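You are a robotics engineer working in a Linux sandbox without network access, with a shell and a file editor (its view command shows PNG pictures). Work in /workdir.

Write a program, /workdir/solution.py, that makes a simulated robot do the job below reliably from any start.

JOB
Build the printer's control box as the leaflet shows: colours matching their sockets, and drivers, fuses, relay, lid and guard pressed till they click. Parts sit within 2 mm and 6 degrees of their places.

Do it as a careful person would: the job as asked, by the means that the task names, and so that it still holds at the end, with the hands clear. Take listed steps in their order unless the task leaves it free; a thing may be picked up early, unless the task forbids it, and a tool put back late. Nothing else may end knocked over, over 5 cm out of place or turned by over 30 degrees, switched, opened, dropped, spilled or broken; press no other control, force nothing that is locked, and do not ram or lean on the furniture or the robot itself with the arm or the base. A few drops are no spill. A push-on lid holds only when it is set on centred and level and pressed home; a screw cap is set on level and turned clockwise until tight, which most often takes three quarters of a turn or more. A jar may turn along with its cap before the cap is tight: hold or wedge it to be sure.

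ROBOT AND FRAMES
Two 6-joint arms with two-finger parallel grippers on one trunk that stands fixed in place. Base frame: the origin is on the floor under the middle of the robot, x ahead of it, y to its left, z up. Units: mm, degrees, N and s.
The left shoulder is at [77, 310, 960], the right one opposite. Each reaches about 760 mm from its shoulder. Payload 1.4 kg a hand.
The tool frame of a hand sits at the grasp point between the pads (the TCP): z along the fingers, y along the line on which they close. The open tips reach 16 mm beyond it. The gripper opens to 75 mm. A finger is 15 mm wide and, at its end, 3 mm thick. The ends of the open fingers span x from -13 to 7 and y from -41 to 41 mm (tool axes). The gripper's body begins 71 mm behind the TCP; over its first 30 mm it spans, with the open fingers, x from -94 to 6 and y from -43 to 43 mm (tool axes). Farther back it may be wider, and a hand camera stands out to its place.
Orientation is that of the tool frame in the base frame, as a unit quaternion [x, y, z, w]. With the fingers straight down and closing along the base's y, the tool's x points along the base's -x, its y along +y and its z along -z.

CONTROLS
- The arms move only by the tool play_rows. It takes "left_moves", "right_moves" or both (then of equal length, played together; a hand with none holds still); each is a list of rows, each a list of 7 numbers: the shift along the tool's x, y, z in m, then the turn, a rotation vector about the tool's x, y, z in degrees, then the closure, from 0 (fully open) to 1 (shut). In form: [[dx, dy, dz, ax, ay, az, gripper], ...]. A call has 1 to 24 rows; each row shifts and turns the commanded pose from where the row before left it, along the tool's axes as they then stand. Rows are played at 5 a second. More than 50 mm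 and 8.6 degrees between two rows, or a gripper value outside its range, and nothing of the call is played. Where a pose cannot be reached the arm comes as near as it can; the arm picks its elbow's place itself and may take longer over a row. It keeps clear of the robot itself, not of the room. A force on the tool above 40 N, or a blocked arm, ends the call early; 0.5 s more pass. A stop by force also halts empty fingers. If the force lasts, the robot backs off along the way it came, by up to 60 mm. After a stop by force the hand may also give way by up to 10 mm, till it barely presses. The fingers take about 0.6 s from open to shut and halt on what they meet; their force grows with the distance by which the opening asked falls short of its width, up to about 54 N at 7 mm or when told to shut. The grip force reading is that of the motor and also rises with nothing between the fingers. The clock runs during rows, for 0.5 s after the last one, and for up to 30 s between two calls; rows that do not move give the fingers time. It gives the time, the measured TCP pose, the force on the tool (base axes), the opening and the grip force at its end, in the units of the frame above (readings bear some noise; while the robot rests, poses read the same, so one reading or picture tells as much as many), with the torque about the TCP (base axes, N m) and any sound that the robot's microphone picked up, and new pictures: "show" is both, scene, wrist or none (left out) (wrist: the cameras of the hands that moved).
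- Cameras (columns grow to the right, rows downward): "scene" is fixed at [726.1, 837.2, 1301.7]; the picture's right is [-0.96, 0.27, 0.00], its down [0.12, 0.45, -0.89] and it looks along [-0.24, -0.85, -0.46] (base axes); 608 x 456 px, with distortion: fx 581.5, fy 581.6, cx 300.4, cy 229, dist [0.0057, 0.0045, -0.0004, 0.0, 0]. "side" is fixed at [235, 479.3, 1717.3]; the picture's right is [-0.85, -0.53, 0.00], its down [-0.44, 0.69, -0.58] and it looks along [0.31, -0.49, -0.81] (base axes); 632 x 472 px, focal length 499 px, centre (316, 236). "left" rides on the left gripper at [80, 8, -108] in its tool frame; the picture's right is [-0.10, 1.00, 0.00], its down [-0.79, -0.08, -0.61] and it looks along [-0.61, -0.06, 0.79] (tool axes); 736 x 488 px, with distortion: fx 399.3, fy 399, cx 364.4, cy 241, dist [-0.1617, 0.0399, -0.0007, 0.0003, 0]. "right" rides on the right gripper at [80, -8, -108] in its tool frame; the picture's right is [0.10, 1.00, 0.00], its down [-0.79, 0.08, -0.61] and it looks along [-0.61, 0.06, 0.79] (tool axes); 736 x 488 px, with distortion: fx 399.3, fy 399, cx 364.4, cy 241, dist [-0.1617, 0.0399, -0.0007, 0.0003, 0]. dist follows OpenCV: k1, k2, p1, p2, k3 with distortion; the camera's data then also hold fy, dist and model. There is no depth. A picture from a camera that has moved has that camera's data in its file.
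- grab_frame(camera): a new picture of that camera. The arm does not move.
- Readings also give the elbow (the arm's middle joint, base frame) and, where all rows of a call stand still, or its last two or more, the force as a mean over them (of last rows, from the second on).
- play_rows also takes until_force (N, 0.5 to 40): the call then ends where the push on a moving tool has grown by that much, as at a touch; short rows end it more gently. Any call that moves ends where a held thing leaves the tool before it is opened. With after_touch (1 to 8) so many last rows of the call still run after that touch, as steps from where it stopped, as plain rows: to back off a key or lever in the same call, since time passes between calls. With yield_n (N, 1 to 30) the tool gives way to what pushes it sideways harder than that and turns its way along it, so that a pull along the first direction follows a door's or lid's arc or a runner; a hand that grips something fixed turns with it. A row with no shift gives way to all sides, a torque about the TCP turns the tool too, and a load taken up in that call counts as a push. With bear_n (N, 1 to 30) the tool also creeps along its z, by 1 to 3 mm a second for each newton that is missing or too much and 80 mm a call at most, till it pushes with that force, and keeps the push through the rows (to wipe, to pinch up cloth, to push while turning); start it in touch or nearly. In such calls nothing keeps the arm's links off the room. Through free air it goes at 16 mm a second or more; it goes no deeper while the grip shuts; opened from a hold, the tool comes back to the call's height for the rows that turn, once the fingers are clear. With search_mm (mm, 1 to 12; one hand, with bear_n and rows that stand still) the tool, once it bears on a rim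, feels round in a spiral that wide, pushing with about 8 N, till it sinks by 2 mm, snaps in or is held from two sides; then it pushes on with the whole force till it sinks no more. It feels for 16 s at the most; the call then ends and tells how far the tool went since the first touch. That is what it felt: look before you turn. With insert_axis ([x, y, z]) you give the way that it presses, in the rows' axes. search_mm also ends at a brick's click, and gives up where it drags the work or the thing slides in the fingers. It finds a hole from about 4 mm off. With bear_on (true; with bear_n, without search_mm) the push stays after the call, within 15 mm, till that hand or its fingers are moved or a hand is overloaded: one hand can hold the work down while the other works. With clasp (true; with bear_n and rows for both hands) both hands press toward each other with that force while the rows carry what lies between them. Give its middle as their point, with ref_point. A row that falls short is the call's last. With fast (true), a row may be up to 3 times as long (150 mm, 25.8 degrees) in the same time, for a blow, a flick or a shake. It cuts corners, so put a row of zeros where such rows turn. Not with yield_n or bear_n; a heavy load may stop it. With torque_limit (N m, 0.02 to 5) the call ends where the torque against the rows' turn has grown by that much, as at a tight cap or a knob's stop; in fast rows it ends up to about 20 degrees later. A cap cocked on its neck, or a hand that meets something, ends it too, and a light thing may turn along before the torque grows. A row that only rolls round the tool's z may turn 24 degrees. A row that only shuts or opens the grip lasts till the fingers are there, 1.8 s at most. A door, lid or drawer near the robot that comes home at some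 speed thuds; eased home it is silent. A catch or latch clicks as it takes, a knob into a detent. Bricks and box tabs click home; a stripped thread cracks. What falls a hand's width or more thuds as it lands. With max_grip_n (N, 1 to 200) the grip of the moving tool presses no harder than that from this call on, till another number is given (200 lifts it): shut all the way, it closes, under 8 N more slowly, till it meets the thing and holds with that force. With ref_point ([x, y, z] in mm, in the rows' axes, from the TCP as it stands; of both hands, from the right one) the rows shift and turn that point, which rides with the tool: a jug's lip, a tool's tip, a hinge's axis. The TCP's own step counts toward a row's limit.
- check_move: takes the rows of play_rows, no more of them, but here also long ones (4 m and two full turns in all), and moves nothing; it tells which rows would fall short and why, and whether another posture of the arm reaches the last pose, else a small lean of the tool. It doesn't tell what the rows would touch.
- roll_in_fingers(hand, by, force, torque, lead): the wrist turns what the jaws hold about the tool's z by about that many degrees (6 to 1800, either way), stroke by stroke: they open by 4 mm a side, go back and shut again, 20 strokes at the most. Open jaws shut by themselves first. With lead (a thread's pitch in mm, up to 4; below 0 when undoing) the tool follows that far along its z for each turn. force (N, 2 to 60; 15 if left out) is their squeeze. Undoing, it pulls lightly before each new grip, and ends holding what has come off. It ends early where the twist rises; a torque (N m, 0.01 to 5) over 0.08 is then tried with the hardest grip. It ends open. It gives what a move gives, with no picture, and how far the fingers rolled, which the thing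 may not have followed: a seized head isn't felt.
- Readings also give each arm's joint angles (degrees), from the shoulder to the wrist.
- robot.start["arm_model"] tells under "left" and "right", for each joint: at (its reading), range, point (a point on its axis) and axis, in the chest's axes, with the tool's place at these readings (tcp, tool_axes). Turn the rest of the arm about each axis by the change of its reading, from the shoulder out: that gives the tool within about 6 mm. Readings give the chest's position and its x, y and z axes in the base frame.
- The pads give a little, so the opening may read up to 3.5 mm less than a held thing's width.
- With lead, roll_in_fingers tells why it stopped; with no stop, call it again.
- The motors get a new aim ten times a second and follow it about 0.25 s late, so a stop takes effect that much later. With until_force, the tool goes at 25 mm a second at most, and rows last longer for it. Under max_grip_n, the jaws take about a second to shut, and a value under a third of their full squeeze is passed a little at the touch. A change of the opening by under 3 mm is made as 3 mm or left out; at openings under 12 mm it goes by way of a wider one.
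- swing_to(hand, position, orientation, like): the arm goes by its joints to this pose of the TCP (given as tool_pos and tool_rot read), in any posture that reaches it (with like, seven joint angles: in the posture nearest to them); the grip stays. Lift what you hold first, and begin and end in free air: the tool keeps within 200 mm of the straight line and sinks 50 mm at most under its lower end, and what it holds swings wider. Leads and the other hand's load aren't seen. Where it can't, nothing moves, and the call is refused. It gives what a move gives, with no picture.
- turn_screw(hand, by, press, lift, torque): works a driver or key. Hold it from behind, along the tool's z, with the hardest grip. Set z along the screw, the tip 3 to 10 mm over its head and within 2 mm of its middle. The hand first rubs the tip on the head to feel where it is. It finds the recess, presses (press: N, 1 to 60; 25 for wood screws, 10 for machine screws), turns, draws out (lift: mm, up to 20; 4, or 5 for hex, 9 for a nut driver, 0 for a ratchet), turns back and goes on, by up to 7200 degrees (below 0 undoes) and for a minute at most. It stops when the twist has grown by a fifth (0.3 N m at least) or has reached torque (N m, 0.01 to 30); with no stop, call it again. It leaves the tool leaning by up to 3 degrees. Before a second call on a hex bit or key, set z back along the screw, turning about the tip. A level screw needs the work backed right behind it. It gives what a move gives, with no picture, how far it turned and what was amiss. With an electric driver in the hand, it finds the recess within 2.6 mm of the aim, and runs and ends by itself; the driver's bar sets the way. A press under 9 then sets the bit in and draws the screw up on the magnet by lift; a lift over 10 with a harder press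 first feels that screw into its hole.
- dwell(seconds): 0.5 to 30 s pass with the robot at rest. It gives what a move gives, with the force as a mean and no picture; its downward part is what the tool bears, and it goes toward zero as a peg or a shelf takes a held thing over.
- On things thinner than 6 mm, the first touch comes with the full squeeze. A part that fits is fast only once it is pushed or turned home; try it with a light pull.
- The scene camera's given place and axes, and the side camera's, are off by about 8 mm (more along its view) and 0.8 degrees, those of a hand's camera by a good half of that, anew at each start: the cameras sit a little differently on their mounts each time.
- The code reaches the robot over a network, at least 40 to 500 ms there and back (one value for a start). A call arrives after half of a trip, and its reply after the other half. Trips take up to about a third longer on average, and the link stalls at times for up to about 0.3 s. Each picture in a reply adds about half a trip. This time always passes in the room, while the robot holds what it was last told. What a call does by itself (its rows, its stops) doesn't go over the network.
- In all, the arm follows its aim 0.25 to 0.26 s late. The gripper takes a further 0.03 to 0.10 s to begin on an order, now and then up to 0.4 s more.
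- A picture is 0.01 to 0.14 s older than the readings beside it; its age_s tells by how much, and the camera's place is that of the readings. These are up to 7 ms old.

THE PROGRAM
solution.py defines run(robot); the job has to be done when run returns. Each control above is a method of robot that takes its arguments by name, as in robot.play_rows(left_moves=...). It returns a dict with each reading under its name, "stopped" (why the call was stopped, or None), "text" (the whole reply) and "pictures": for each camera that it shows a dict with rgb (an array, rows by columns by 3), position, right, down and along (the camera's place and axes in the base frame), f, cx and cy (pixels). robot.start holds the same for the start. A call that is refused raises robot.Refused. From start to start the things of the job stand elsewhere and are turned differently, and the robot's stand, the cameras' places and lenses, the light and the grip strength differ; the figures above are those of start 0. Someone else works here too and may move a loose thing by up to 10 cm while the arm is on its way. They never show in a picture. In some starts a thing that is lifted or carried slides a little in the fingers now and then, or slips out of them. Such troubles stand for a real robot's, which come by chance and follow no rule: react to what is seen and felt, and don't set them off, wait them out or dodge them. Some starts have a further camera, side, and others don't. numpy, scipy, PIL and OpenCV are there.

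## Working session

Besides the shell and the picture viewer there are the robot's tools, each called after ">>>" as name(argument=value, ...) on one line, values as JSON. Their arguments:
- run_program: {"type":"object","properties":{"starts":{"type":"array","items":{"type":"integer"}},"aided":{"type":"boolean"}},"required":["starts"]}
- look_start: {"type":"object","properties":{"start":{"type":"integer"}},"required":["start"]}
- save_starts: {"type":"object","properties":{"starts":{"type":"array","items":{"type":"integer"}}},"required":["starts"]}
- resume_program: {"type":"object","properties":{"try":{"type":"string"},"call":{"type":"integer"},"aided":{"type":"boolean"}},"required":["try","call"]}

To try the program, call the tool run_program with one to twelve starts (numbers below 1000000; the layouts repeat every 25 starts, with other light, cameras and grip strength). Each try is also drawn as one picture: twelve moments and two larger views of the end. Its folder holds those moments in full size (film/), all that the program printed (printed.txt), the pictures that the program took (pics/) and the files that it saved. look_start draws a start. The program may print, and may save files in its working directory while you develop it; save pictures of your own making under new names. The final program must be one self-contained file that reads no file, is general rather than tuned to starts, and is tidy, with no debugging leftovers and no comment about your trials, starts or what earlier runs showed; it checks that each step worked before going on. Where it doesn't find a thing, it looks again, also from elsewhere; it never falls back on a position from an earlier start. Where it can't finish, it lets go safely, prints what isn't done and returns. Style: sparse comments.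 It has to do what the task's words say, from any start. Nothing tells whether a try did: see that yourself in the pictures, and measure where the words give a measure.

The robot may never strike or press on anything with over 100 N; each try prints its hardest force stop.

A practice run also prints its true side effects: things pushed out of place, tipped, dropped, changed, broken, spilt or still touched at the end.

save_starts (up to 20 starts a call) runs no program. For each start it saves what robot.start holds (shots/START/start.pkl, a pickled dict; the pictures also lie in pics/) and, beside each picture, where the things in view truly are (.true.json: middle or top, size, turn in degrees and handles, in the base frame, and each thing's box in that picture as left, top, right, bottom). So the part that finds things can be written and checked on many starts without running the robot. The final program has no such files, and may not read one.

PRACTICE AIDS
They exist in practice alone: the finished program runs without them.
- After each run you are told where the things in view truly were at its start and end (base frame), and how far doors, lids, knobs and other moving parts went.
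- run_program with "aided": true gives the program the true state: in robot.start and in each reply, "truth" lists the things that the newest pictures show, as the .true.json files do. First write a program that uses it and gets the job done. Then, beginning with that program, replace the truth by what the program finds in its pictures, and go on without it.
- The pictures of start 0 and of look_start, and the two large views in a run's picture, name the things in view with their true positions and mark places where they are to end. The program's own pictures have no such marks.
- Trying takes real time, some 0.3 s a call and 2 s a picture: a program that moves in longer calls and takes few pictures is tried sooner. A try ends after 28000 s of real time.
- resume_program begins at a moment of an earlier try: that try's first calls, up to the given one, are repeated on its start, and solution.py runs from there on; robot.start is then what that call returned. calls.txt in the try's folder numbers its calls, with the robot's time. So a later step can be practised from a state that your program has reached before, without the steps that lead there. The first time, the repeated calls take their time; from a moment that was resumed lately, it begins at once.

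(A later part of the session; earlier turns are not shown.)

```bash
cd /workdir && sed -n 330,612p solution.py
```

```text
    def edges(self, view, T, others=()):
        """The edge points that show with the model at T in the camera's frame."""
        sight = self.P - inv(T)[:3, 3]
        a, b = (sight * self.face_a).sum(1) < 0, (sight * self.face_b).sum(1) < 0
        C = xf(T, self.P)
        i = np.flatnonzero(np.where(self.rounded, a != b, a | b) & (self.weight > 0) & view.shows(C))
        C, along = C[i], self.tangent[i] @ T[:3, :3].T
        side = np.cross(unit(C), along)
        length = np.linalg.norm(side, axis=1)
        side = unit(side) * .2
        hit = self.hits(T, unit(np.vstack([C + side, C - side])), others)
        far, who, normal, colour = (np.stack(np.split(x, 2)) for x in hit)
        far -= np.linalg.norm(C, axis=1)
        mine = who == self.owner[i]
        alike = (colour[0] == colour[1]).all(1)
        same = alike & (who >= 0).all(0)
        ok = (mine & (np.abs(far) < 2.5)).any(0) & ~(~mine & (far < -1)).any(0) & (length > .3)
        ok &= ~(same & ((normal[0] * normal[1]).sum(1) > .9) & (np.abs(far[0] - far[1]) < 2.5))
        found = dict(P=self.P[i], n=unit(side[:, :2]), step=colour[0] - colour[1], known=(who != -1).all(0),
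                     w=self.weight[i] * length * np.where(same, .5, 1 - .7 * (alike & (who == -2).any(0))))
        return {k: v[ok] for k, v in found.items()}

    def surface(self, view, T, others=(), n=26):
        """A grid over the model's patch of the picture: seen colours, the model's colours and solids."""
        uv = view.pixel(xf(T, self.corners))
        low, high = np.maximum(uv.min(0) - 3, 0), np.minimum(uv.max(0) + 3, view.size)
        uv = np.stack(np.meshgrid(*np.linspace(low, high, n).T), -1).reshape(-1, 2)
        rays = view.ray(uv)
        _, who, _, colour = self.hits(T, rays, others)
        return view.colours(uv), colour, np.where(view.shows(rays * 100), who, -2)


def chroma(colour):
    return colour - colour.mean(-1, keepdims=True)


def likeness(seen, colour):
    """From 0 to 1, how far seen colours have the hue of a strong colour, in shade or in glare."""
    c, least = chroma(seen), .27 if colour == YELLOW else .15
    same_hue = np.clip((unit(c) @ unit(chroma(np.array(colour, float))) - .85) / .08, 0, 1)
    return same_hue * np.clip((np.linalg.norm(c, axis=-1) / (seen.max(-1) + 15) - least) / .15, 0, 1)


def agreement(view, model, T, others, hues=(BLUE, RED, YELLOW, GREEN, ORANGE)):
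    """From 0 to 1, how well the model's strong colours cover those in the picture; glare tells nothing."""
    seen, colour, who = model.surface(view, T, others, 40)
    telling, shares = (who > -2) & (seen.mean(-1) < 210), []
    for hue in set(hues) & {solid[1] for solid in model.solids}:
        a, b = likeness(seen, hue)[telling], (colour == hue).all(1)[telling]
        shares.append((np.minimum(a, b).sum() + 3) / (np.maximum(a, b).sum() + 3))
    return np.mean(shares) if shares else 1.


def response(slope, edges):
    """How well colour slopes (points, samples, 3) suit the colour steps of the edge points."""
    step = edges['step']
    light, hue = step.mean(1), chroma(step)
    size = np.sqrt((slope * slope).sum(2))
    coloured = np.minimum(size, np.maximum(np.einsum('nsc,nc->ns', slope, unit(hue)), 0) * 2.5)
    shaded = np.maximum(slope.sum(2) * np.sign(light)[:, None], 0) * .57
    return np.where((np.linalg.norm(hue, axis=1) > 35)[:, None], coloured,
                    np.where(((np.abs(light) > 45) & edges['known'])[:, None], shaded, size))


def find_edges(view, edges, uv, reach):
    """Where each edge truly lies, within reach pixels across it, and how clear it is."""
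    s = np.arange(-reach - 1.5, reach + 1.6, .5)
    profile = view.colours(uv[:, None] + edges['n'][:, None] * s[:, None])
    r = response(profile[:, 2:] - profile[:, :-2], edges)
    s, m = s[2:-2], r[:, 1:-1]
    merit = ((m >= r[:, :-2]) & (m > r[:, 2:])) * m / (m + 15) * np.exp(-(s / reach) ** 2)
    k, j = np.arange(len(uv)), merit.argmax(1)
    a, b, c = r[k, j], r[k, j + 1], r[k, j + 2]
    shift = s[j] + np.clip(.25 * (a - c) / np.minimum(a - 2 * b + c, -1e-6), -.25, .25)
    light = profile.mean(2)
    before, after = light[k, j], light[k, j + 4]
    shift += .25 * (after - before) / (after + before + 10)  # blur in linear light widens what is bright
    return uv + edges['n'] * shift[:, None], (merit[k, j] > 0) * b * b / (b * b + view.faint ** 2)


class Fit:
    """A model's pose in the camera's frame, refined from a guess; prior is the information about centre."""

    def __init__(self, view, model, guess, centre, prior, others=(), reaches=(4, 2.5, 1.5)):
        self.T, self.H, self.score, self.seen, self.surprise = guess, np.zeros((6, 6)), 0., 0., 0.
        for k, reach in enumerate(reaches):
            if k in (0, len(reaches) - 1) or reach > 3:
                e = model.edges(view, self.T, others)
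            if len(e['P']) < 15:
                return
            goal, clear = find_edges(view, e, view.pixel(xf(self.T, e['P'])), reach)
            for width in (.6, .4, .3, .3):
                C = xf(self.T, e['P'])
                miss = ((goal - view.pixel(C)) * e['n']).sum(1)
                w = e['w'] * clear / (1 + (miss / (reach * width)) ** 2) ** 2
                g = (np.c_[e['n'], -(e['n'] * C[:, :2]).sum(1) / C[:, 2]] * (view.f / C[:, 2:])) @ self.T[:3, :3]
                J = np.c_[g, np.cross(e['P'], g)]
                H = 2 * (J * w[:, None]).T @ J
                pull = 2 * J.T @ (w * miss) - prior @ untwist(inv(centre) @ self.T)
                self.T = self.T @ twist(np.linalg.solve(H + prior, pull))
        good = clear * np.exp(-.5 * (miss / .6) ** 2)
        self.H, self.seen, self.score = H, e['w'].sum(), good @ e['w'] / e['w'].sum()
        offset = untwist(inv(centre) @ self.T)
        self.surprise = offset @ prior @ offset


def sweep(view, model, T, span, others=(), blur=1):
    """The best sideways shift of the model within span pixels: score and pose."""
    e = model.edges(view, T, others)
    if len(e['P']) < 15:
        return 0., T
    pick = np.linspace(0, len(e['P']) - 1, min(160, len(e['P']))).astype(int)
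    e = {k: v[pick] for k, v in e.items()}
    steps = np.arange(-(span // blur), span // blur + 1) * blur
    shifts = np.stack(np.meshgrid(steps, steps), -1).reshape(-1, 2).astype(int)
    uv = np.rint(view.pixel(xf(T, e['P']))).astype(int)
    x, y = (np.clip(uv[:, k, None] + shifts[:, k], 0, view.size[k] - 1) for k in (0, 1))
    gx, gy = (g.reshape(-1, 3).take(y * view.size[0] + x, 0) for g in view.slope(blur))
    nx, ny = np.float32(e['n']).T[:, :, None, None]
    across = gy * nx - gx * ny
    r = np.maximum(response(gx * nx + gy * ny, e) - np.sqrt((across * across).sum(2)), 0)
    scores = e['w'] @ (r / (r + 6)) / e['w'].sum()
    middle = xf(T, e['P'].mean(0))
    moved = view.ray(view.pixel(middle) + shifts[scores.argmax()])
    return scores.max(), pose(R=rot(np.cross(unit(middle), moved))) @ T


def match(view, model, T, S, others):
    """The best fit of a model about T, searched as widely as the covariance S asks."""
    prior = np.linalg.inv(S)
    e = model.edges(view, T, others)
    if len(e['P']) < 15:
        return None
    P = e['P'][::max(1, len(e['P']) // 60)]
    flow = (view.pixel(xf(T @ np.array([twist(v) for v in 1e-4 * np.eye(6)]), P)) - view.pixel(xf(T, P))) * 1e4
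    mean = flow.mean(1)
    shift = np.sqrt(np.linalg.eigvalsh(mean.T @ S @ mean)[-1])
    flow = (flow - mean[:, None]).reshape(6, -1)
    root = np.linalg.cholesky(S)
    power, modes = np.linalg.eigh(root.T @ (flow @ flow.T / len(P)) @ root)
    warp, modes = np.sqrt(np.maximum(power, 1e-9)), root @ modes
    fit = Fit(view, model, T, T, prior, others)
    if max(shift, warp[-1]) < 1.5 and fit.score > .5:
        return fit
    span = int(min(3 * shift, 90)) + 5
    for blur in range(1 + span // 25, 6):
        counts = (1.2 * warp / blur + .3).astype(int)
        if np.prod(2 * counts + 1) <= 36 or blur == 5:
            break
    grid = np.array(list(itertools.product(*(np.arange(-n, n + 1) * 2 * blur / w for n, w in zip(counts, warp)))))
    grid = grid[np.argsort((grid ** 2).sum(1))[:36]]
    tries = sorted((sweep(view, model, T @ twist(modes @ g), span, others, blur) for g in grid), key=lambda t: -t[0])
    reaches = (4 * blur, 2.5 * blur, 4, 2.5, 1.5)[2 * (blur == 1):]
    fits = [fit] + [Fit(view, model, guess, T, prior, others, reaches) for _, guess in tries[:3]]
    return max(fits, key=lambda f: f.score * min(1, f.seen / max(g.seen for g in fits) / .8)
               - .002 * f.surprise if f.seen else -9)


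# ---------------------------------------------------------------- the parts, z up from their lowest point

PEGS = ((-49.5, -35.5), (49.5, -35.5), (-49.5, 35.5), (49.5, 4))
PINS = tuple(itertools.product((-16, 16), repeat=2))
DRIVER_SOCKETS = ((-36, 21), (-12, 21), (12, 21), (36, 21))
FUSE_SOCKETS = {'red fuse': (-38, -20), 'yellow fuse': (-20, -20)}
RELAY_SOCKET = (32, -20)
SOCKET_TOP = 9.1
HOLDER = (3.2, 11)  # half the width and length of a fuse's holder on the tray


def board_model():
    def strip(x, y, length, colour):
        return [prism(rect(x, y, 4.65, length), 1.6, SOCKET_TOP, colour, .5 if colour == BLACK else 1),
                mark(rect(x, y, 1.5, length - 3.1), SOCKET_TOP, DARK)]

    solids = [prism(rect(0, 0, 109.55, 81.6, 2), 0, 1.6, GREEN), prism(rect(2, -9, 20, 12.9), 1.6, 21.3, DARK, .5),
              prism(rect(2, -28, 12, 12), 1.6, 2.9, BLACK), prism(rect(50.8, -20, 6.7, 12), 1.6, 6.4, STEEL)]
    solids += [prism(disc(-50, y, 2.9), 1.6, 8.6, STEEL, .3) for y in (6, -4)]
    for x, y in PEGS:
        solids += [mark(disc(x, y, 3.95), 1.6, GOLD), mark(disc(x, y, 2.3), 1.6, DARK, 2)]
    for x, y in DRIVER_SOCKETS:
        solids += strip(x - 6.35, y, 22, RED) + strip(x + 6.35, y, 22, BLACK)
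    for (x, y), colour in zip(FUSE_SOCKETS.values(), (RED, YELLOW)):
        solids += strip(x, y, 18.5, colour)
    for dx in (-5, 5):
        solids += strip(RELAY_SOCKET[0] + dx, RELAY_SOCKET[1], 16.5, BLUE)
    return Model(solids, 2)


def case_model():
    solids, outer = [prism(rect(0, 0, 123.6, 95.7, .6), 2.7, 6.5, BLUE)], rect(0, 0, 123.8, 95.9, 3)
    for s in (1, -1):
        solids += [prism(s * outer[:6], 6.5, 22, BLUE), prism(rect(s * 60.4, 0, 3, 89.9), 6.5, 22, BLUE)]
    for x, y in PEGS:
        solids += [prism(disc(x, y, 3.9), 6.5, 11.2, BLUE), peg(x, y, 1.85, 11.2, 18.3, BLUE)]
    return Model(solids, 2)


def driver_model():
    solids = [prism(rect(0, 0, 15.2, 20.3), 8.6, 10.4, WHITE), mark(rect(-6.75, 0, 1.7, 19), 10.4, RED),
              prism(rect(0, 0, 11.95, 12.85), 10.4, 12.4, BLUE)]
    for x, colour in ((-6.35, RED), (6.35, BLACK)):
        solids += [prism(rect(x, 0, 2.5, 20.3), 6.15, 8.6, colour), prism(rect(x, 0, .1, 18.4), 0, 6.15, GREY, 0)]
    return Model(solids + [prism(rect(x, 0, 1.15, 12.85), 12.4, 22.1, BLUE) for x in (-5.4, -1.8, 1.8, 5.4)], 1.2)


def fuse_model(colour, bare=False):
    """A fuse with its blades bare, or hidden in its holder."""
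    body = [prism(rect(0, 0, 6.3, 18.75), 16.9, 19.5, colour), prism(rect(0, 0, 4.25, 18.75), 6.65, 16.9, colour)]
    if bare:
        return Model(body + [prism(rect(0, y, .6, 5.2), 0, 6.65, STEEL) for y in (-5, 5)], 1.2)
    return Model(body + [prism(rect(0, 0, .6, 14), 0, 6.65, BLACK, 0)], 1.2)


def relay_model():
    blades = [prism(rect(x, y, .8, 4), 0, 6.5, GREY) for x in (-5.1, 5.1) for y in (-4.1, 4.1)]
    return Model([prism(rect(0, 0, 15.15, 19), 6.5, 22.5, BLUE)] + blades, 1.2)


def lid_model():
    return Model([prism(rect(0, 0, 124, 96, 2.5), 5, 29, ORANGE), prism(rect(0, 0, 52, 52, 3.5), 29, 38.9, ORANGE),
                  prism(rect(0, 0, 117, 89), 0, 5, ORANGE, 0), mark(disc(0, 0, 18, 24), 38.9, RUST)]
                 + [peg(x, y, 1.4, 38.9, 55.5, STEEL) for x, y in PINS], 2)


def fan_model():
    return Model([prism(rect(0, 0, 40, 40, 2.6), .3, 10, BLACK), mark(disc(0, 0, 18.7, 24), 10, DARK, 1, .5),
                  mark(disc(0, 0, 7.6, 24), 10, (130, 130, 130), 2)]
                 + [mark(disc(x, y, 1.8, 10), 10, DARK) for x, y in PINS], 1.6)


def guard_model():
    rings = ((18, SHADE), (12.5, WHITE), (10.5, SHADE), (5, WHITE))
    return Model([prism(rect(0, 0, 40, 40, 2.6), .3, 8.7, WHITE), mark(rect(0, 0, 38, 2), 8.7, WHITE, 5),
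                  mark(rect(0, 0, 2, 38), 8.7, WHITE, 6)]
                 + [mark(disc(0, 0, r, 24), 8.7, colour, k + 1) for k, (r, colour) in enumerate(rings)]
                 + [mark(disc(x, y, 1.75, 10), 8.7, SHADE) for x, y in PINS], 1.6)


def tray_model():
    rims = [rect(0, s * 97.5, 330, 5) for s in (1, -1)] + [rect(s * 162.5, 0, 5, 190) for s in (1, -1)]
    model = Model([prism(rect(0, 0, 329, 199), 0, 4, SLATE, 0)] + [prism(rim, 0, 9, SLATE) for rim in rims], 4, True)
    model.weight *= (np.abs(model.P[:, :2]) > [164.9, 99.9]).any(1) & (np.abs(model.P[:, :2]) < [155, 90]).any(1)
    return model


def finger_solids(side, opening, pad):
    """One finger in the tool's frame, grown by pad."""
    def section(z, front, back, thick):
        across = [(front + pad, -pad), (front + pad, thick + pad), (back - pad, -pad), (back - pad, 2.8 + pad)]
        return [(x, side * (y + opening / 2), z) for x, y in across]

    tip, kink = section(16 + pad, 5, -4.9, 2.8), section(-10.2, 4.5, -32.7, 7.9)
    root = section(-45, 4.5, -88, 22.4) + section(-32, 4.5, -60, 17) + (section(-64, 4.5, -88, 24) if pad else [])
    return [(np.array(P), BLACK, 0 if pad else 1) for P in (tip + kink, kink + root)]


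def finger_outline(opening):
    model = Model(finger_solids(1, opening, 0) + finger_solids(-1, opening, 0), outline_only=True)
    model.weight *= (model.P[:, 2] > -4) | (model.P[:, 2] > -40) & (model.P[:, 0] > 3)
    return model


def hand_model(opening):
    return Model(finger_solids(1, opening, .7) + finger_solids(-1, opening, .7)
                 + [prism(rect(-43, 0, 102, opening + 70), -130, -57, BLACK, 0)])


def hand_points():
    """Points on the lower side of a hand, and the way that each goes as it opens."""
    edge = np.array([(4.5, 24, -45), (4.5, 8, -10), (5, 2.8, 16), (-5, 2.8, 16), (-32.7, 2.8, -10.2), (-60, 6, -27),
                     (-88, 24, -33)])
    edge = np.vstack([np.linspace(a, b, n) for a, b, n in zip(edge, edge[1:], (6, 8, 4, 12, 7, 5))])
    finger = np.vstack([edge, edge * [1, 0, 1]])
    body = np.mgrid[-94:8:7j, -55:55:7j, -57:-57:1j].reshape(3, -1).T
    camera = np.mgrid[-17:17:3j, -26:26:5j, -17:17:2j].reshape(3, -1).T @ spin(1, 37.6) + [80, 0, -108]
    sides = np.repeat([.5, -.5, 0], [len(finger), len(finger), len(body) + len(camera)])
    return np.vstack([finger, finger * [1, -1, 1], body, camera]), np.outer(sides, [0, 1, 0])


# ---------------------------------------------------------------- where everything is

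TABLE, TRAY = 750., 754.
PINCH = np.array([-1., 0, 12])  # the spot between the pads that holds a part
```

>>> run_program(starts=[211,212,213,214,215,216,217,218,219,220,221,222])

```text
start 211: the program ran to its end; ended at 1136 s after 455 calls; force stops 0; side effects: none; picture: runs/054_start211/film.png
truly, at the start (base frame, mm): controller case middle [456.0, 36.0, 761.0], turned -151.0 degrees; main board middle [466.0, 247.0, 765.0], turned -94.0 degrees; case fan middle [451.0, -318.0, 759.0], turned -32.0 degrees; stepper driver middle [442.0, 390.0, 765.0], turned -94.0 degrees; stepper driver middle [438.0, 348.0, 765.0], turned -94.0 degrees; stepper driver middle [506.0, 385.0, 765.0], turned -94.0 degrees; stepper driver middle [503.0, 343.0, 765.0], turned -94.0 degrees; blade fuse middle [445.0, 437.0, 764.0], turned -94.0 degrees; blade fuse middle [510.0, 432.0, 764.0], turned -94.0 degrees; relay middle [546.0, -375.0, 762.0], turned 132.0 degrees; case lid middle [433.0, -141.0, 781.0], turned -41.0 degrees; fan guard middle [512.0, -272.0, 758.0], turned -87.0 degrees; red lead middle [483.0, -470.0, 752.0]; green lead middle [483.0, -538.0, 752.0]; lid tray middle [470.0, -236.0, 754.0], turned -87.0 degrees; blue lead middle [483.0, -606.0, 752.0]
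truly, at the end (base frame, mm): controller case middle [410.0, 37.0, 761.0], turned -88.0 degrees; main board middle [410.0, 37.0, 772.0], turned -88.0 degrees; case fan middle [410.0, 37.0, 811.0], turned -88.0 degrees; stepper driver middle [429.0, 73.0, 776.0], turned -88.0 degrees; stepper driver middle [431.0, 25.0, 776.0], turned -88.0 degrees; stepper driver middle [430.0, 49.0, 776.0], turned -89.0 degrees; stepper driver middle [432.0, 1.0, 776.0], turned -89.0 degrees; blade fuse middle [389.0, 74.0, 774.0], turned -89.0 degrees; blade fuse middle [389.0, 56.0, 774.0], turned -88.0 degrees; relay middle [390.0, 4.0, 776.0], turned -89.0 degrees; case lid middle [410.0, 37.0, 795.0], turned -88.0 degrees; fan guard middle [410.0, 37.0, 821.0], turned 2.0 degrees; red lead middle [483.0, -470.0, 752.0]; board tray middle [467.0, 325.0, 755.0], turned -94.0 degrees; lid tray middle [470.0, -236.0, 754.0], turned -87.0 degrees; green lead middle [483.0, -538.0, 752.0]
truly, parts that move: brass insert slides from 0 (shut) to 3 (open) mm: 0 at the start, 0 to 0 on the way, 0 at the end
The control box is built.

start 212: the program ran to its end; ended at 904 s after 370 calls; force stops 0; side effects: none; picture: runs/054_start212/film.png
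truly, at the start (base frame, mm): controller case middle [526.0, -32.0, 761.0], turned 159.0 degrees; main board middle [412.0, 206.0, 765.0], turned -96.0 degrees; case fan middle [435.0, -322.0, 759.0], turned -110.0 degrees; stepper driver middle [390.0, 348.0, 765.0], turned -96.0 degrees; stepper driver middle [386.0, 307.0, 765.0], turned -96.0 degrees; stepper driver middle [455.0, 342.0, 765.0], turned -96.0 degrees; stepper driver middle [451.0, 300.0, 765.0], turned -96.0 degrees; blade fuse middle [395.0, 396.0, 764.0], turned -96.0 degrees; blade fuse middle [460.0, 390.0, 764.0], turned -96.0 degrees; relay middle [472.0, -422.0, 762.0], turned -6.0 degrees; case lid middle [417.0, -209.0, 781.0], turned -88.0 degrees; fan guard middle [396.0, -421.0, 758.0], turned -169.0 degrees; board tray middle [414.0, 284.0, 755.0], turned -96.0 degrees; lid tray middle [416.0, -287.0, 754.0], turned -88.0 degrees; brass insert middle [580.0, 340.0, 772.0], slid to 0.0 (shut 0.0, open 3.0); sensor block middle [580.0, 340.0, 761.0], turned -82.0 degrees
truly, at the end (base frame, mm): controller case middle [365.0, 15.0, 761.0], turned -97.0 degrees; main board middle [365.0, 15.0, 772.0], turned -96.0 degrees; case fan middle [365.0, 15.0, 811.0], turned -6.0 degrees; stepper driver middle [387.0, 24.0, 776.0], turned -96.0 degrees; stepper driver middle [384.0, 1.0, 776.0], turned -96.0 degrees; stepper driver middle [390.0, 48.0, 776.0], turned -97.0 degrees; stepper driver middle [382.0, -23.0, 776.0], turned -96.0 degrees; blade fuse middle [349.0, 55.0, 774.0], turned -96.0 degrees; blade fuse middle [347.0, 37.0, 774.0], turned -96.0 degrees; relay middle [341.0, -15.0, 776.0], turned -97.0 degrees; case lid middle [365.0, 15.0, 795.0], turned -96.0 degrees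; fan guard middle [365.0, 15.0, 821.0], turned -6.0 degrees; lid tray middle [415.0, -287.0, 754.0], turned -88.0 degrees; board tray middle [414.0, 284.0, 755.0], turned -95.0 degrees; red lead middle [433.0, -520.0, 752.0]; green lead middle [433.0, -588.0, 752.0]
truly, parts that move: brass insert slides from 0 (shut) to 3 (open) mm: 0 at the start, 0 to 0 on the way, 0 at the end; cell charger test button slides from 0 (shut) to 3 (open) mm: -0 at the start, -0 to -0 on the way, -0 at the end
The control box is built.

start 213: the program ran to its end; ended at 956 s after 389 calls; force stops 0; side effects: none; picture: runs/054_start213/film.png
truly, at the start (base frame, mm): controller case middle [519.0, -11.0, 761.0], turned -16.0 degrees; main board middle [466.0, 160.0, 765.0], turned -89.0 degrees; case fan middle [468.0, -369.0, 759.0], turned -43.0 degrees; stepper driver middle [429.0, 299.0, 765.0], turned -89.0 degrees; stepper driver middle [430.0, 257.0, 765.0], turned -89.0 degrees; stepper driver middle [494.0, 300.0, 765.0], turned -89.0 degrees; stepper driver middle [495.0, 258.0, 765.0], turned -89.0 degrees; blade fuse middle [429.0, 347.0, 764.0], turned -89.0 degrees; blade fuse middle [494.0, 348.0, 764.0], turned -89.0 degrees; relay middle [429.0, -422.0, 762.0], turned 131.0 degrees; case lid middle [483.0, -171.0, 781.0], turned -176.0 degrees; fan guard middle [505.0, -308.0, 758.0], turned -91.0 degrees; board tray middle [460.0, 238.0, 755.0], turned -89.0 degrees; lid tray middle [465.0, -270.0, 754.0], turned -91.0 degrees; brass insert middle [630.0, 340.0, 772.0], slid to 0.0 (shut 0.0, open 3.0); sensor block middle [630.0, 340.0, 761.0], turned -82.0 degrees
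truly, at the end (base frame, mm): controller case middle [403.0, 2.0, 761.0], turned -90.0 degrees; main board middle [403.0, 2.0, 772.0], turned -90.0 degrees; case fan middle [403.0, 2.0, 811.0], turned -1.0 degrees; stepper driver middle [424.0, -10.0, 777.0], turned -90.0 degrees; stepper driver middle [424.0, 14.0, 776.0], turned -91.0 degrees; stepper driver middle [424.0, -34.0, 776.0], turned -90.0 degrees; stepper driver middle [424.0, 38.0, 776.0], turned -90.0 degrees; blade fuse middle [383.0, 40.0, 774.0], turned -90.0 degrees; blade fuse middle [384.0, 22.0, 774.0], turned -91.0 degrees; relay middle [383.0, -30.0, 776.0], turned 89.0 degrees; case lid middle [403.0, 2.0, 795.0], turned -90.0 degrees; fan guard middle [403.0, 2.0, 821.0], turned 0.0 degrees; lid tray middle [465.0, -271.0, 754.0], turned -91.0 degrees; red lead middle [483.0, -520.0, 752.0]; board tray middle [460.0, 238.0, 755.0], turned -89.0 degrees; green lead middle [483.0, -588.0, 752.0]
truly, parts that move: brass insert slides from 0 (shut) to 3 (open) mm: 0 at the start, 0 to 0 on the way, 0 at the end; test fan turns from 0 (shut) to 360 (open) degrees: 0 at the start, 0 to 0 on the way, 0 at the end
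Again with the board: the right arm was stopped: stopped in row 15 (right hand): the held thing left the tool; the commanded pose is now the measured one.
The control box is built.

start 214: the program ran to its end; ended at 1177 s after 436 calls; force stops 0; side effects: none; picture: runs/054_start214/film.png
truly, at the start (base frame, mm): controller case middle [418.0, -34.0, 761.0], turned 155.0 degrees; main board middle [425.0, 158.0, 765.0], turned -83.0 degrees; case fan middle [388.0, -439.0, 759.0], turned -101.0 degrees; stepper driver middle [374.0, 293.0, 765.0], turned -83.0 degrees; stepper driver middle [379.0, 251.0, 765.0], turned -83.0 degrees; stepper driver middle [438.0, 300.0, 765.0], turned -83.0 degrees; stepper driver middle [443.0, 259.0, 765.0], turned -83.0 degrees; blade fuse middle [368.0, 340.0, 764.0], turned -83.0 degrees; blade fuse middle [433.0, 348.0, 764.0], turned -83.0 degrees; relay middle [550.0, -520.0, 761.0], turned -97.0 degrees; case lid middle [435.0, -232.0, 781.0], turned -159.0 degrees; fan guard middle [396.0, -348.0, 758.0], turned 124.0 degrees; board tray middle [411.0, 235.0, 755.0], turned -83.0 degrees; lid tray middle [415.0, -327.0, 754.0], turned -88.0 degrees; brass insert middle [580.0, 290.0, 772.0], slid to 0.0 (shut 0.0, open 3.0); sensor block middle [580.0, 290.0, 761.0], turned -82.0 degrees
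truly, at the end (base frame, mm): controller case middle [354.0, -17.0, 761.0], turned -89.0 degrees; main board middle [353.0, -17.0, 772.0], turned -89.0 degrees; case fan middle [353.0, -17.0, 811.0], turned -89.0 degrees; stepper driver middle [375.0, -53.0, 776.0], turned -89.0 degrees; stepper driver middle [375.0, -29.0, 776.0], turned -89.0 degrees; stepper driver middle [374.0, -5.0, 776.0], turned -89.0 degrees; stepper driver middle [374.0, 19.0, 776.0], turned -89.0 degrees; blade fuse middle [333.0, 20.0, 774.0], turned -89.0 degrees; blade fuse middle [333.0, 2.0, 774.0], turned -89.0 degrees; relay middle [334.0, -50.0, 776.0], turned -89.0 degrees; case lid middle [354.0, -17.0, 795.0], turned -89.0 degrees; fan guard middle [354.0, -17.0, 821.0], turned 91.0 degrees; lid tray middle [415.0, -327.0, 754.0], turned -88.0 degrees; board tray middle [411.0, 235.0, 755.0], turned -83.0 degrees; red lead middle [433.0, -570.0, 752.0]; green lead middle [433.0, -638.0, 752.0]
truly, parts that move: brass insert slides from 0 (shut) to 3 (open) mm: 0 at the start, 0 to 0 on the way, 0 at the end; cell charger test button slides from 0 (shut) to 3 (open) mm: -0 at the start, -0 to -0 on the way, -0 at the end
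The control box is built.

start 215: the program ran to its end; ended at 1034 s after 389 calls; force stops 0; side effects: none; picture: runs/054_start215/film.png
truly, at the start (base frame, mm): controller case middle [545.0, 95.0, 761.0], turned -173.0 degrees; main board middle [453.0, 290.0, 765.0], turned -92.0 degrees; case fan middle [422.0, -363.0, 755.0], turned 30.0 degrees; stepper driver middle [422.0, 431.0, 765.0], turned -92.0 degrees; stepper driver middle [421.0, 389.0, 765.0], turned -92.0 degrees; stepper driver middle [487.0, 429.0, 765.0], turned -92.0 degrees; stepper driver middle [486.0, 387.0, 765.0], turned -92.0 degrees; blade fuse middle [424.0, 479.0, 764.0], turned -92.0 degrees; blade fuse middle [489.0, 477.0, 764.0], turned -92.0 degrees; relay middle [420.0, -319.0, 758.0], turned 78.0 degrees; case lid middle [470.0, -65.0, 781.0], turned -90.0 degrees; fan guard middle [496.0, -211.0, 758.0], turned 135.0 degrees; board tray middle [450.0, 368.0, 755.0], turned -92.0 degrees; red lead middle [483.0, -420.0, 752.0]; green lead middle [483.0, -488.0, 752.0]; blue lead middle [483.0, -556.0, 752.0]
truly, at the end (base frame, mm): controller case middle [397.0, 100.0, 761.0], turned -89.0 degrees; main board middle [397.0, 100.0, 772.0], turned -89.0 degrees; case fan middle [397.0, 100.0, 811.0], turned 91.0 degrees; stepper driver middle [418.0, 112.0, 776.0], turned -89.0 degrees; stepper driver middle [419.0, 64.0, 776.0], turned -89.0 degrees; stepper driver middle [418.0, 136.0, 776.0], turned -89.0 degrees; stepper driver middle [418.0, 88.0, 776.0], turned -89.0 degrees; blade fuse middle [377.0, 137.0, 774.0], turned -89.0 degrees; blade fuse middle [377.0, 119.0, 774.0], turned -89.0 degrees; relay middle [378.0,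 67.0, 776.0], turned -89.0 degrees; case lid middle [397.0, 100.0, 795.0], turned -89.0 degrees; fan guard middle [397.0, 100.0, 821.0], turned -179.0 degrees; board tray middle [450.0, 368.0, 755.0], turned -92.0 degrees; red lead middle [483.0, -420.0, 752.0]; green lead middle [483.0, -488.0, 752.0]; blue lead middle [483.0, -556.0, 752.0]
truly, parts that move: brass insert slides from 0 (shut) to 3 (open) mm: 0 at the start, 0 to 0 on the way, 0 at the end
The control box is built.

start 216: the program ran to its end; ended at 1047 s after 428 calls; force stops 0; side effects: none; picture: runs/054_start216/film.png
truly, at the start (base frame, mm): controller case middle [531.0, -108.0, 761.0], turned 86.0 degrees; main board middle [509.0, 107.0, 765.0], turned -89.0 degrees; case fan middle [474.0, -432.0, 759.0], turned -90.0 degrees; stepper driver middle [471.0, 246.0, 765.0], turned -89.0 degrees; stepper driver middle [472.0, 204.0, 765.0], turned -89.0 degrees; stepper driver middle [536.0, 247.0, 765.0], turned -89.0 degrees; stepper driver middle [537.0, 205.0, 765.0], turned -89.0 degrees; blade fuse middle [470.0, 294.0, 764.0], turned -89.0 degrees; blade fuse middle [535.0, 295.0, 764.0], turned -89.0 degrees; relay middle [520.0, -408.0, 762.0], turned 55.0 degrees; case lid middle [519.0, -316.0, 781.0], turned -90.0 degrees; fan guard middle [459.0, -501.0, 758.0], turned -148.0 degrees; board tray middle [502.0, 185.0, 755.0], turned -89.0 degrees; lid tray middle [514.0, -394.0, 754.0], turned -90.0 degrees; battery cell middle [660.0, 390.0, 759.0], turned 0.0 degrees; battery cell middle [670.0, 425.0, 759.0], turned 0.0 degrees
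truly, at the end (base frame, mm): controller case middle [451.0, -55.0, 761.0], turned -92.0 degrees; main board middle [451.0, -55.0, 772.0], turned -92.0 degrees; case fan middle [451.0, -55.0, 811.0], turned -2.0 degrees; stepper driver middle [471.0, -68.0, 776.0], turned -91.0 degrees; stepper driver middle [473.0, -20.0, 776.0], turned -92.0 degrees; stepper driver middle [471.0, -92.0, 776.0], turned -92.0 degrees; stepper driver middle [472.0, -44.0, 776.0], turned -91.0 degrees; blade fuse middle [432.0, -16.0, 774.0], turned -91.0 degrees; blade fuse middle [431.0, -34.0, 774.0], turned -91.0 degrees; relay middle [430.0, -86.0, 776.0], turned 88.0 degrees; case lid middle [451.0, -55.0, 795.0], turned -92.0 degrees; fan guard middle [451.0, -55.0, 821.0], turned -92.0 degrees; lid tray middle [514.0, -394.0, 754.0], turned -90.0 degrees; board tray middle [502.0, 185.0, 755.0], turned -89.0 degrees; red lead middle [533.0, -620.0, 752.0]; battery cell middle [660.0, 390.0, 759.0], turned 0.0 degrees
truly, parts that move: brass insert slides from 0 (shut) to 3 (open) mm: 0 at the start, 0 to 0 on the way, 0 at the end
The control box is built.

start 217: the program ran to its end; ended at 1133 s after 454 calls; force stops 0; side effects: none; picture: runs/054_start217/film.png
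truly, at the start (base frame, mm): controller case middle [463.0, 45.0, 761.0], turned 28.0 degrees; main board middle [399.0, 254.0, 765.0], turned -91.0 degrees; case fan middle [379.0, -340.0, 759.0], turned -110.0 degrees; stepper driver middle [365.0, 394.0, 765.0], turned -91.0 degrees; stepper driver middle [365.0, 352.0, 765.0], turned -91.0 degrees; stepper driver middle [430.0, 394.0, 765.0], turned -91.0 degrees; stepper driver middle [430.0, 352.0, 765.0], turned -91.0 degrees; blade fuse middle [366.0, 442.0, 764.0], turned -91.0 degrees; blade fuse middle [431.0, 441.0, 764.0], turned -91.0 degrees; relay middle [363.0, -285.0, 762.0], turned -163.0 degrees; case lid middle [446.0, -158.0, 781.0], turned -19.0 degrees; fan guard middle [469.0, -275.0, 758.0], turned 87.0 degrees; board tray middle [395.0, 332.0, 755.0], turned -91.0 degrees; lid tray middle [422.0, -227.0, 754.0], turned -90.0 degrees; brass insert middle [580.0, 390.0, 772.0], slid to 0.0 (shut 0.0, open 3.0); sensor block middle [580.0, 390.0, 761.0], turned -82.0 degrees
truly, at the end (base frame, mm): controller case middle [360.0, 34.0, 761.0], turned -98.0 degrees; main board middle [360.0, 34.0, 772.0], turned -97.0 degrees; case fan middle [360.0, 34.0, 811.0], turned 173.0 degrees; stepper driver middle [379.0, 19.0, 776.0], turned -97.0 degrees; stepper driver middle [376.0, -4.0, 776.0], turned -97.0 degrees; stepper driver middle [385.0, 67.0, 776.0], turned -98.0 degrees; stepper driver middle [382.0, 43.0, 776.0], turned -98.0 degrees; blade fuse middle [345.0, 74.0, 774.0], turned -97.0 degrees; blade fuse middle [343.0, 56.0, 774.0], turned -97.0 degrees; relay middle [336.0, 5.0, 776.0], turned 82.0 degrees; case lid middle [360.0, 34.0, 795.0], turned -97.0 degrees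; fan guard middle [360.0, 34.0, 821.0], turned -7.0 degrees; board tray middle [395.0, 332.0, 755.0], turned -91.0 degrees; red lead middle [433.0, -470.0, 752.0]; green lead middle [433.0, -538.0, 752.0]; lid tray middle [422.0, -227.0, 754.0], turned -90.0 degrees
truly, parts that move: brass insert slides from 0 (shut) to 3 (open) mm: 0 at the start, 0 to 0 on the way, 0 at the end; test fan turns from 0 (shut) to 360 (open) degrees: 0 at the start, 0 to 0 on the way, 0 at the end
The control box is built.

start 218: the program ran to its end; ended at 1233 s after 450 calls; force stops 0; side effects: none; picture: runs/054_start218/film.png
truly, at the start (base frame, mm): controller case middle [600.0, -7.0, 761.0], turned -13.0 degrees; main board middle [532.0, 196.0, 765.0], turned -87.0 degrees; case fan middle [501.0, -399.0, 759.0], turned 105.0 degrees; stepper driver middle [490.0, 334.0, 765.0], turned -87.0 degrees; stepper driver middle [492.0, 292.0, 765.0], turned -87.0 degrees; stepper driver middle [555.0, 337.0, 765.0], turned -87.0 degrees; stepper driver middle [557.0, 295.0, 765.0], turned -87.0 degrees; blade fuse middle [488.0, 382.0, 764.0], turned -87.0 degrees; blade fuse middle [553.0, 385.0, 764.0], turned -87.0 degrees; relay middle [594.0, -464.0, 758.0], turned 117.0 degrees; case lid middle [527.0, -170.0, 781.0], turned 171.0 degrees; fan guard middle [543.0, -321.0, 758.0], turned 72.0 degrees; lid tray middle [524.0, -262.0, 754.0], turned -90.0 degrees; board tray middle [523.0, 274.0, 755.0], turned -87.0 degrees
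truly, at the end (base frame, mm): controller case middle [467.0, 23.0, 761.0], turned -90.0 degrees; main board middle [467.0, 23.0, 772.0], turned -90.0 degrees; case fan middle [467.0, 23.0, 811.0], turned 0.0 degrees; stepper driver middle [488.0, 58.0, 776.0], turned -90.0 degrees; stepper driver middle [488.0, 34.0, 776.0], turned -90.0 degrees; stepper driver middle [488.0, 11.0, 777.0], turned -91.0 degrees; stepper driver middle [488.0, -14.0, 776.0], turned -90.0 degrees; blade fuse middle [447.0, 61.0, 774.0], turned -90.0 degrees; blade fuse middle [447.0, 43.0, 774.0], turned -90.0 degrees; relay middle [447.0, -9.0, 776.0], turned 89.0 degrees; case lid middle [467.0, 23.0, 795.0], turned 90.0 degrees; fan guard middle [467.0, 23.0, 821.0], turned 90.0 degrees; lid tray middle [524.0, -262.0, 754.0], turned -90.0 degrees; board tray middle [523.0, 273.0, 755.0], turned -87.0 degrees; red lead middle [533.0, -520.0, 752.0]; green lead middle [533.0, -588.0, 752.0]
truly, parts that move: brass insert slides from 0 (shut) to 3 (open) mm: 0 at the start, 0 to 0 on the way, 0 at the end
Again with the relay: the relay is not where it was.
Again with the relay: the relay is not where it was.
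Again with the lid: the lid lies elsewhere.
Again with the fan: the fan lies elsewhere.
The control box is built.

start 219: the program ran to its end; ended at 1063 s after 447 calls; force stops 0; side effects: none; picture: runs/054_start219/film.png
truly, at the start (base frame, mm): controller case middle [493.0, -100.0, 761.0], turned -89.0 degrees; main board middle [423.0, 89.0, 765.0], turned -94.0 degrees; case fan middle [363.0, -431.0, 759.0], turned 120.0 degrees; stepper driver middle [398.0, 231.0, 765.0], turned -94.0 degrees; stepper driver middle [395.0, 189.0, 765.0], turned -94.0 degrees; stepper driver middle [463.0, 227.0, 765.0], turned -94.0 degrees; stepper driver middle [460.0, 185.0, 765.0], turned -94.0 degrees; blade fuse middle [401.0, 279.0, 764.0], turned -94.0 degrees; blade fuse middle [466.0, 274.0, 764.0], turned -94.0 degrees; relay middle [402.0, -504.0, 762.0], turned -94.0 degrees; case lid middle [426.0, -277.0, 781.0], turned -92.0 degrees; fan guard middle [481.0, -489.0, 758.0], turned -17.0 degrees; lid tray middle [419.0, -354.0, 754.0], turned -92.0 degrees; board tray middle [424.0, 167.0, 755.0], turned -94.0 degrees; soldering iron middle [675.0, -340.0, 789.0], turned -90.0 degrees; soldering iron cord middle [656.0, -278.0, 756.0]
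truly, at the end (base frame, mm): controller case middle [359.0, -72.0, 761.0], turned -90.0 degrees; main board middle [359.0, -72.0, 772.0], turned -90.0 degrees; case fan middle [359.0, -72.0, 811.0], turned 180.0 degrees; stepper driver middle [380.0, -109.0, 776.0], turned -90.0 degrees; stepper driver middle [380.0, -85.0, 776.0], turned -90.0 degrees; stepper driver middle [381.0, -61.0, 776.0], turned -91.0 degrees; stepper driver middle [380.0, -37.0, 776.0], turned -90.0 degrees; blade fuse middle [339.0, -34.0, 774.0], turned -91.0 degrees; blade fuse middle [340.0, -52.0, 774.0], turned -91.0 degrees; relay middle [339.0, -104.0, 776.0], turned -90.0 degrees; case lid middle [359.0, -72.0, 795.0], turned -90.0 degrees; fan guard middle [359.0, -72.0, 821.0], turned 180.0 degrees; lid tray middle [419.0, -354.0, 754.0], turned -92.0 degrees; red lead middle [433.0, -620.0, 752.0]; board tray middle [424.0, 167.0, 755.0], turned -94.0 degrees; battery cell middle [560.0, 390.0, 759.0], turned 0.0 degrees
truly, parts that move: brass insert slides from 0 (shut) to 3 (open) mm: 0 at the start, 0 to 0 on the way, 0 at the end; cell charger test button slides from 0 (shut) to 3 (open) mm: -0 at the start, -0 to -0 on the way, -0 at the end
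Again with the board: the right arm was stopped: stopped in row 7 (right hand): the held thing left the tool; the commanded pose is now the measured one.
The control box is built.

start 220: the program ran to its end; ended at 2099 s after 1056 calls; force stops 0; side effects: none; picture: runs/054_start220/film.png
truly, at the start (base frame, mm): controller case middle [506.0, 56.0, 761.0], turned 158.0 degrees; main board middle [430.0, 250.0, 765.0], turned -87.0 degrees; case fan middle [415.0, -333.0, 759.0], turned 97.0 degrees; stepper driver middle [387.0, 388.0, 765.0], turned -87.0 degrees; stepper driver middle [389.0, 346.0, 765.0], turned -87.0 degrees; stepper driver middle [452.0, 392.0, 765.0], turned -87.0 degrees; stepper driver middle [454.0, 350.0, 765.0], turned -87.0 degrees; blade fuse middle [384.0, 436.0, 764.0], turned -87.0 degrees; blade fuse middle [449.0, 440.0, 764.0], turned -87.0 degrees; relay middle [428.0, -249.0, 762.0], turned -140.0 degrees; case lid middle [430.0, -120.0, 781.0], turned -91.0 degrees; fan guard middle [492.0, -242.0, 758.0], turned 149.0 degrees; lid tray middle [423.0, -198.0, 754.0], turned -91.0 degrees; board tray middle [420.0, 328.0, 755.0], turned -87.0 degrees; battery cell middle [560.0, 540.0, 759.0], turned 0.0 degrees; battery cell middle [570.0, 575.0, 759.0], turned 0.0 degrees
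truly, at the end (base frame, mm): controller case middle [363.0, 53.0, 761.0], turned -92.0 degrees; main board middle [362.0, 53.0, 772.0], turned -92.0 degrees; case fan middle [363.0, 53.0, 811.0], turned -2.0 degrees; stepper driver middle [383.0, 41.0, 776.0], turned -92.0 degrees; stepper driver middle [383.0, 17.0, 776.0], turned -92.0 degrees; stepper driver middle [385.0, 88.0, 776.0], turned -92.0 degrees; stepper driver middle [384.0, 65.0, 776.0], turned -92.0 degrees; blade fuse middle [344.0, 92.0, 774.0], turned -92.0 degrees; blade fuse middle [343.0, 74.0, 774.0], turned -92.0 degrees; relay middle [341.0, 22.0, 776.0], turned 88.0 degrees; case lid middle [363.0, 53.0, 795.0], turned -92.0 degrees; fan guard middle [363.0, 53.0, 821.0], turned 178.0 degrees; board tray middle [420.0, 328.0, 755.0], turned -86.0 degrees; red lead middle [433.0, -470.0, 752.0]; green lead middle [433.0, -538.0, 752.0]; lid tray middle [423.0, -198.0, 754.0], turned -91.0 degrees
truly, parts that move: brass insert slides from 0 (shut) to 3 (open) mm: 0 at the start, 0 to 0 on the way, 0 at the end; test fan turns from 0 (shut) to 360 (open) degrees: 0 at the start, 0 to 0 on the way, 0 at the end
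Again with the guard: the right arm was stopped: stopped in row 12 (right hand): the held thing left the tool; the commanded pose is now the measured one.
Again with the guard: the guard does not go home.
Again with the guard: the guard does not go home.
Again with the guard: the guard does not go home.
Again with the guard: the guard does not go home.
Again with the guard: the guard does not go home.
Again with the guard: the guard does not go home.
Again with the guard: the guard does not go home.
Stopped: too many mishaps with the guard.
Not done: guard

start 221: the program ran to its end; ended at 1066 s after 465 calls; force stops 0; side effects: none; picture: runs/054_start221/film.png
truly, at the start (base frame, mm): controller case middle [438.0, 4.0, 761.0], turned 96.0 degrees; main board middle [443.0, 222.0, 765.0], turned -89.0 degrees; case fan middle [363.0, -398.0, 759.0], turned 142.0 degrees; stepper driver middle [407.0, 361.0, 765.0], turned -89.0 degrees; stepper driver middle [407.0, 319.0, 765.0], turned -89.0 degrees; stepper driver middle [472.0, 362.0, 765.0], turned -89.0 degrees; stepper driver middle [472.0, 320.0, 765.0], turned -89.0 degrees; blade fuse middle [406.0, 409.0, 764.0], turned -89.0 degrees; blade fuse middle [471.0, 410.0, 764.0], turned -89.0 degrees; relay middle [529.0, -366.0, 758.0], turned 84.0 degrees; case lid middle [381.0, -226.0, 781.0], turned -78.0 degrees; fan guard middle [434.0, -377.0, 758.0], turned -24.0 degrees; red lead middle [433.0, -520.0, 752.0]; green lead middle [433.0, -588.0, 752.0]; lid tray middle [400.0, -265.0, 754.0], turned -91.0 degrees; red plug middle [524.0, -503.0, 755.0], turned 1.0 degrees
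truly, at the end (base frame, mm): controller case middle [382.0, 16.0, 761.0], turned -115.0 degrees; main board middle [382.0, 17.0, 772.0], turned -115.0 degrees; case fan middle [382.0, 16.0, 811.0], turned 155.0 degrees; stepper driver middle [416.0, 40.0, 776.0], turned -115.0 degrees; stepper driver middle [406.0, 18.0, 776.0], turned -115.0 degrees; stepper driver middle [386.0, -25.0, 776.0], turned -115.0 degrees; stepper driver middle [396.0, -3.0, 776.0], turned -115.0 degrees; blade fuse middle [380.0, 59.0, 774.0], turned -115.0 degrees; blade fuse middle [372.0, 43.0, 774.0], turned -115.0 degrees; relay middle [350.0, -4.0, 776.0], turned -115.0 degrees; case lid middle [382.0, 16.0, 795.0], turned -115.0 degrees; fan guard middle [382.0, 16.0, 821.0], turned -25.0 degrees; board tray middle [437.0, 300.0, 755.0], turned -89.0 degrees; lid tray middle [400.0, -265.0, 754.0], turned -91.0 degrees; red lead middle [433.0, -520.0, 752.0]; green lead middle [433.0, -588.0, 752.0]
truly, parts that move: brass insert slides from 0 (shut) to 3 (open) mm: 0 at the start, 0 to 0 on the way, 0 at the end
Again with the red fuse: the red fuse is not where it was.
Again with the red fuse: the red fuse is not where it was.
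Again with the relay: the relay is not where it was.
The control box is built.

start 222: the program ran to its end; ended at 1071 s after 443 calls; force stops 0; side effects: none; picture: runs/054_start222/film.png
truly, at the start (base frame, mm): controller case middle [623.0, 58.0, 761.0], turned 72.0 degrees; main board middle [501.0, 260.0, 765.0], turned -89.0 degrees; case fan middle [461.0, -336.0, 759.0], turned 78.0 degrees; stepper driver middle [465.0, 400.0, 765.0], turned -89.0 degrees; stepper driver middle [465.0, 358.0, 765.0], turned -89.0 degrees; stepper driver middle [530.0, 400.0, 765.0], turned -89.0 degrees; stepper driver middle [530.0, 358.0, 765.0], turned -89.0 degrees; blade fuse middle [464.0, 447.0, 764.0], turned -89.0 degrees; blade fuse middle [529.0, 448.0, 764.0], turned -89.0 degrees; relay middle [496.0, -391.0, 758.0], turned -177.0 degrees; case lid middle [525.0, -214.0, 781.0], turned 7.0 degrees; fan guard middle [556.0, -322.0, 758.0], turned 52.0 degrees; red lead middle [533.0, -470.0, 752.0]; green lead middle [533.0, -538.0, 752.0]; board tray middle [495.0, 338.0, 755.0], turned -89.0 degrees; blue lead middle [533.0, -606.0, 752.0]
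truly, at the end (base frame, mm): controller case middle [446.0, 26.0, 761.0], turned -90.0 degrees; main board middle [446.0, 26.0, 772.0], turned -90.0 degrees; case fan middle [446.0, 26.0, 811.0], turned 0.0 degrees; stepper driver middle [466.0, 62.0, 776.0], turned -90.0 degrees; stepper driver middle [467.0, 38.0, 776.0], turned -90.0 degrees; stepper driver middle [467.0, 14.0, 776.0], turned -90.0 degrees; stepper driver middle [467.0, -10.0, 776.0], turned -90.0 degrees; blade fuse middle [426.0, 64.0, 774.0], turned -90.0 degrees; blade fuse middle [426.0, 46.0, 774.0], turned -90.0 degrees; relay middle [426.0, -6.0, 776.0], turned 90.0 degrees; case lid middle [446.0, 26.0, 795.0], turned -90.0 degrees; fan guard middle [446.0, 26.0, 821.0], turned 0.0 degrees; board tray middle [495.0, 338.0, 755.0], turned -89.0 degrees; red lead middle [533.0, -470.0, 752.0]; green lead middle [533.0, -538.0, 752.0]; lid tray middle [518.0, -215.0, 754.0], turned -90.0 degrees
truly, parts that move: brass insert slides from 0 (shut) to 3 (open) mm: 0 at the start, 0 to 0 on the way, 0 at the end
The control box is built.
```

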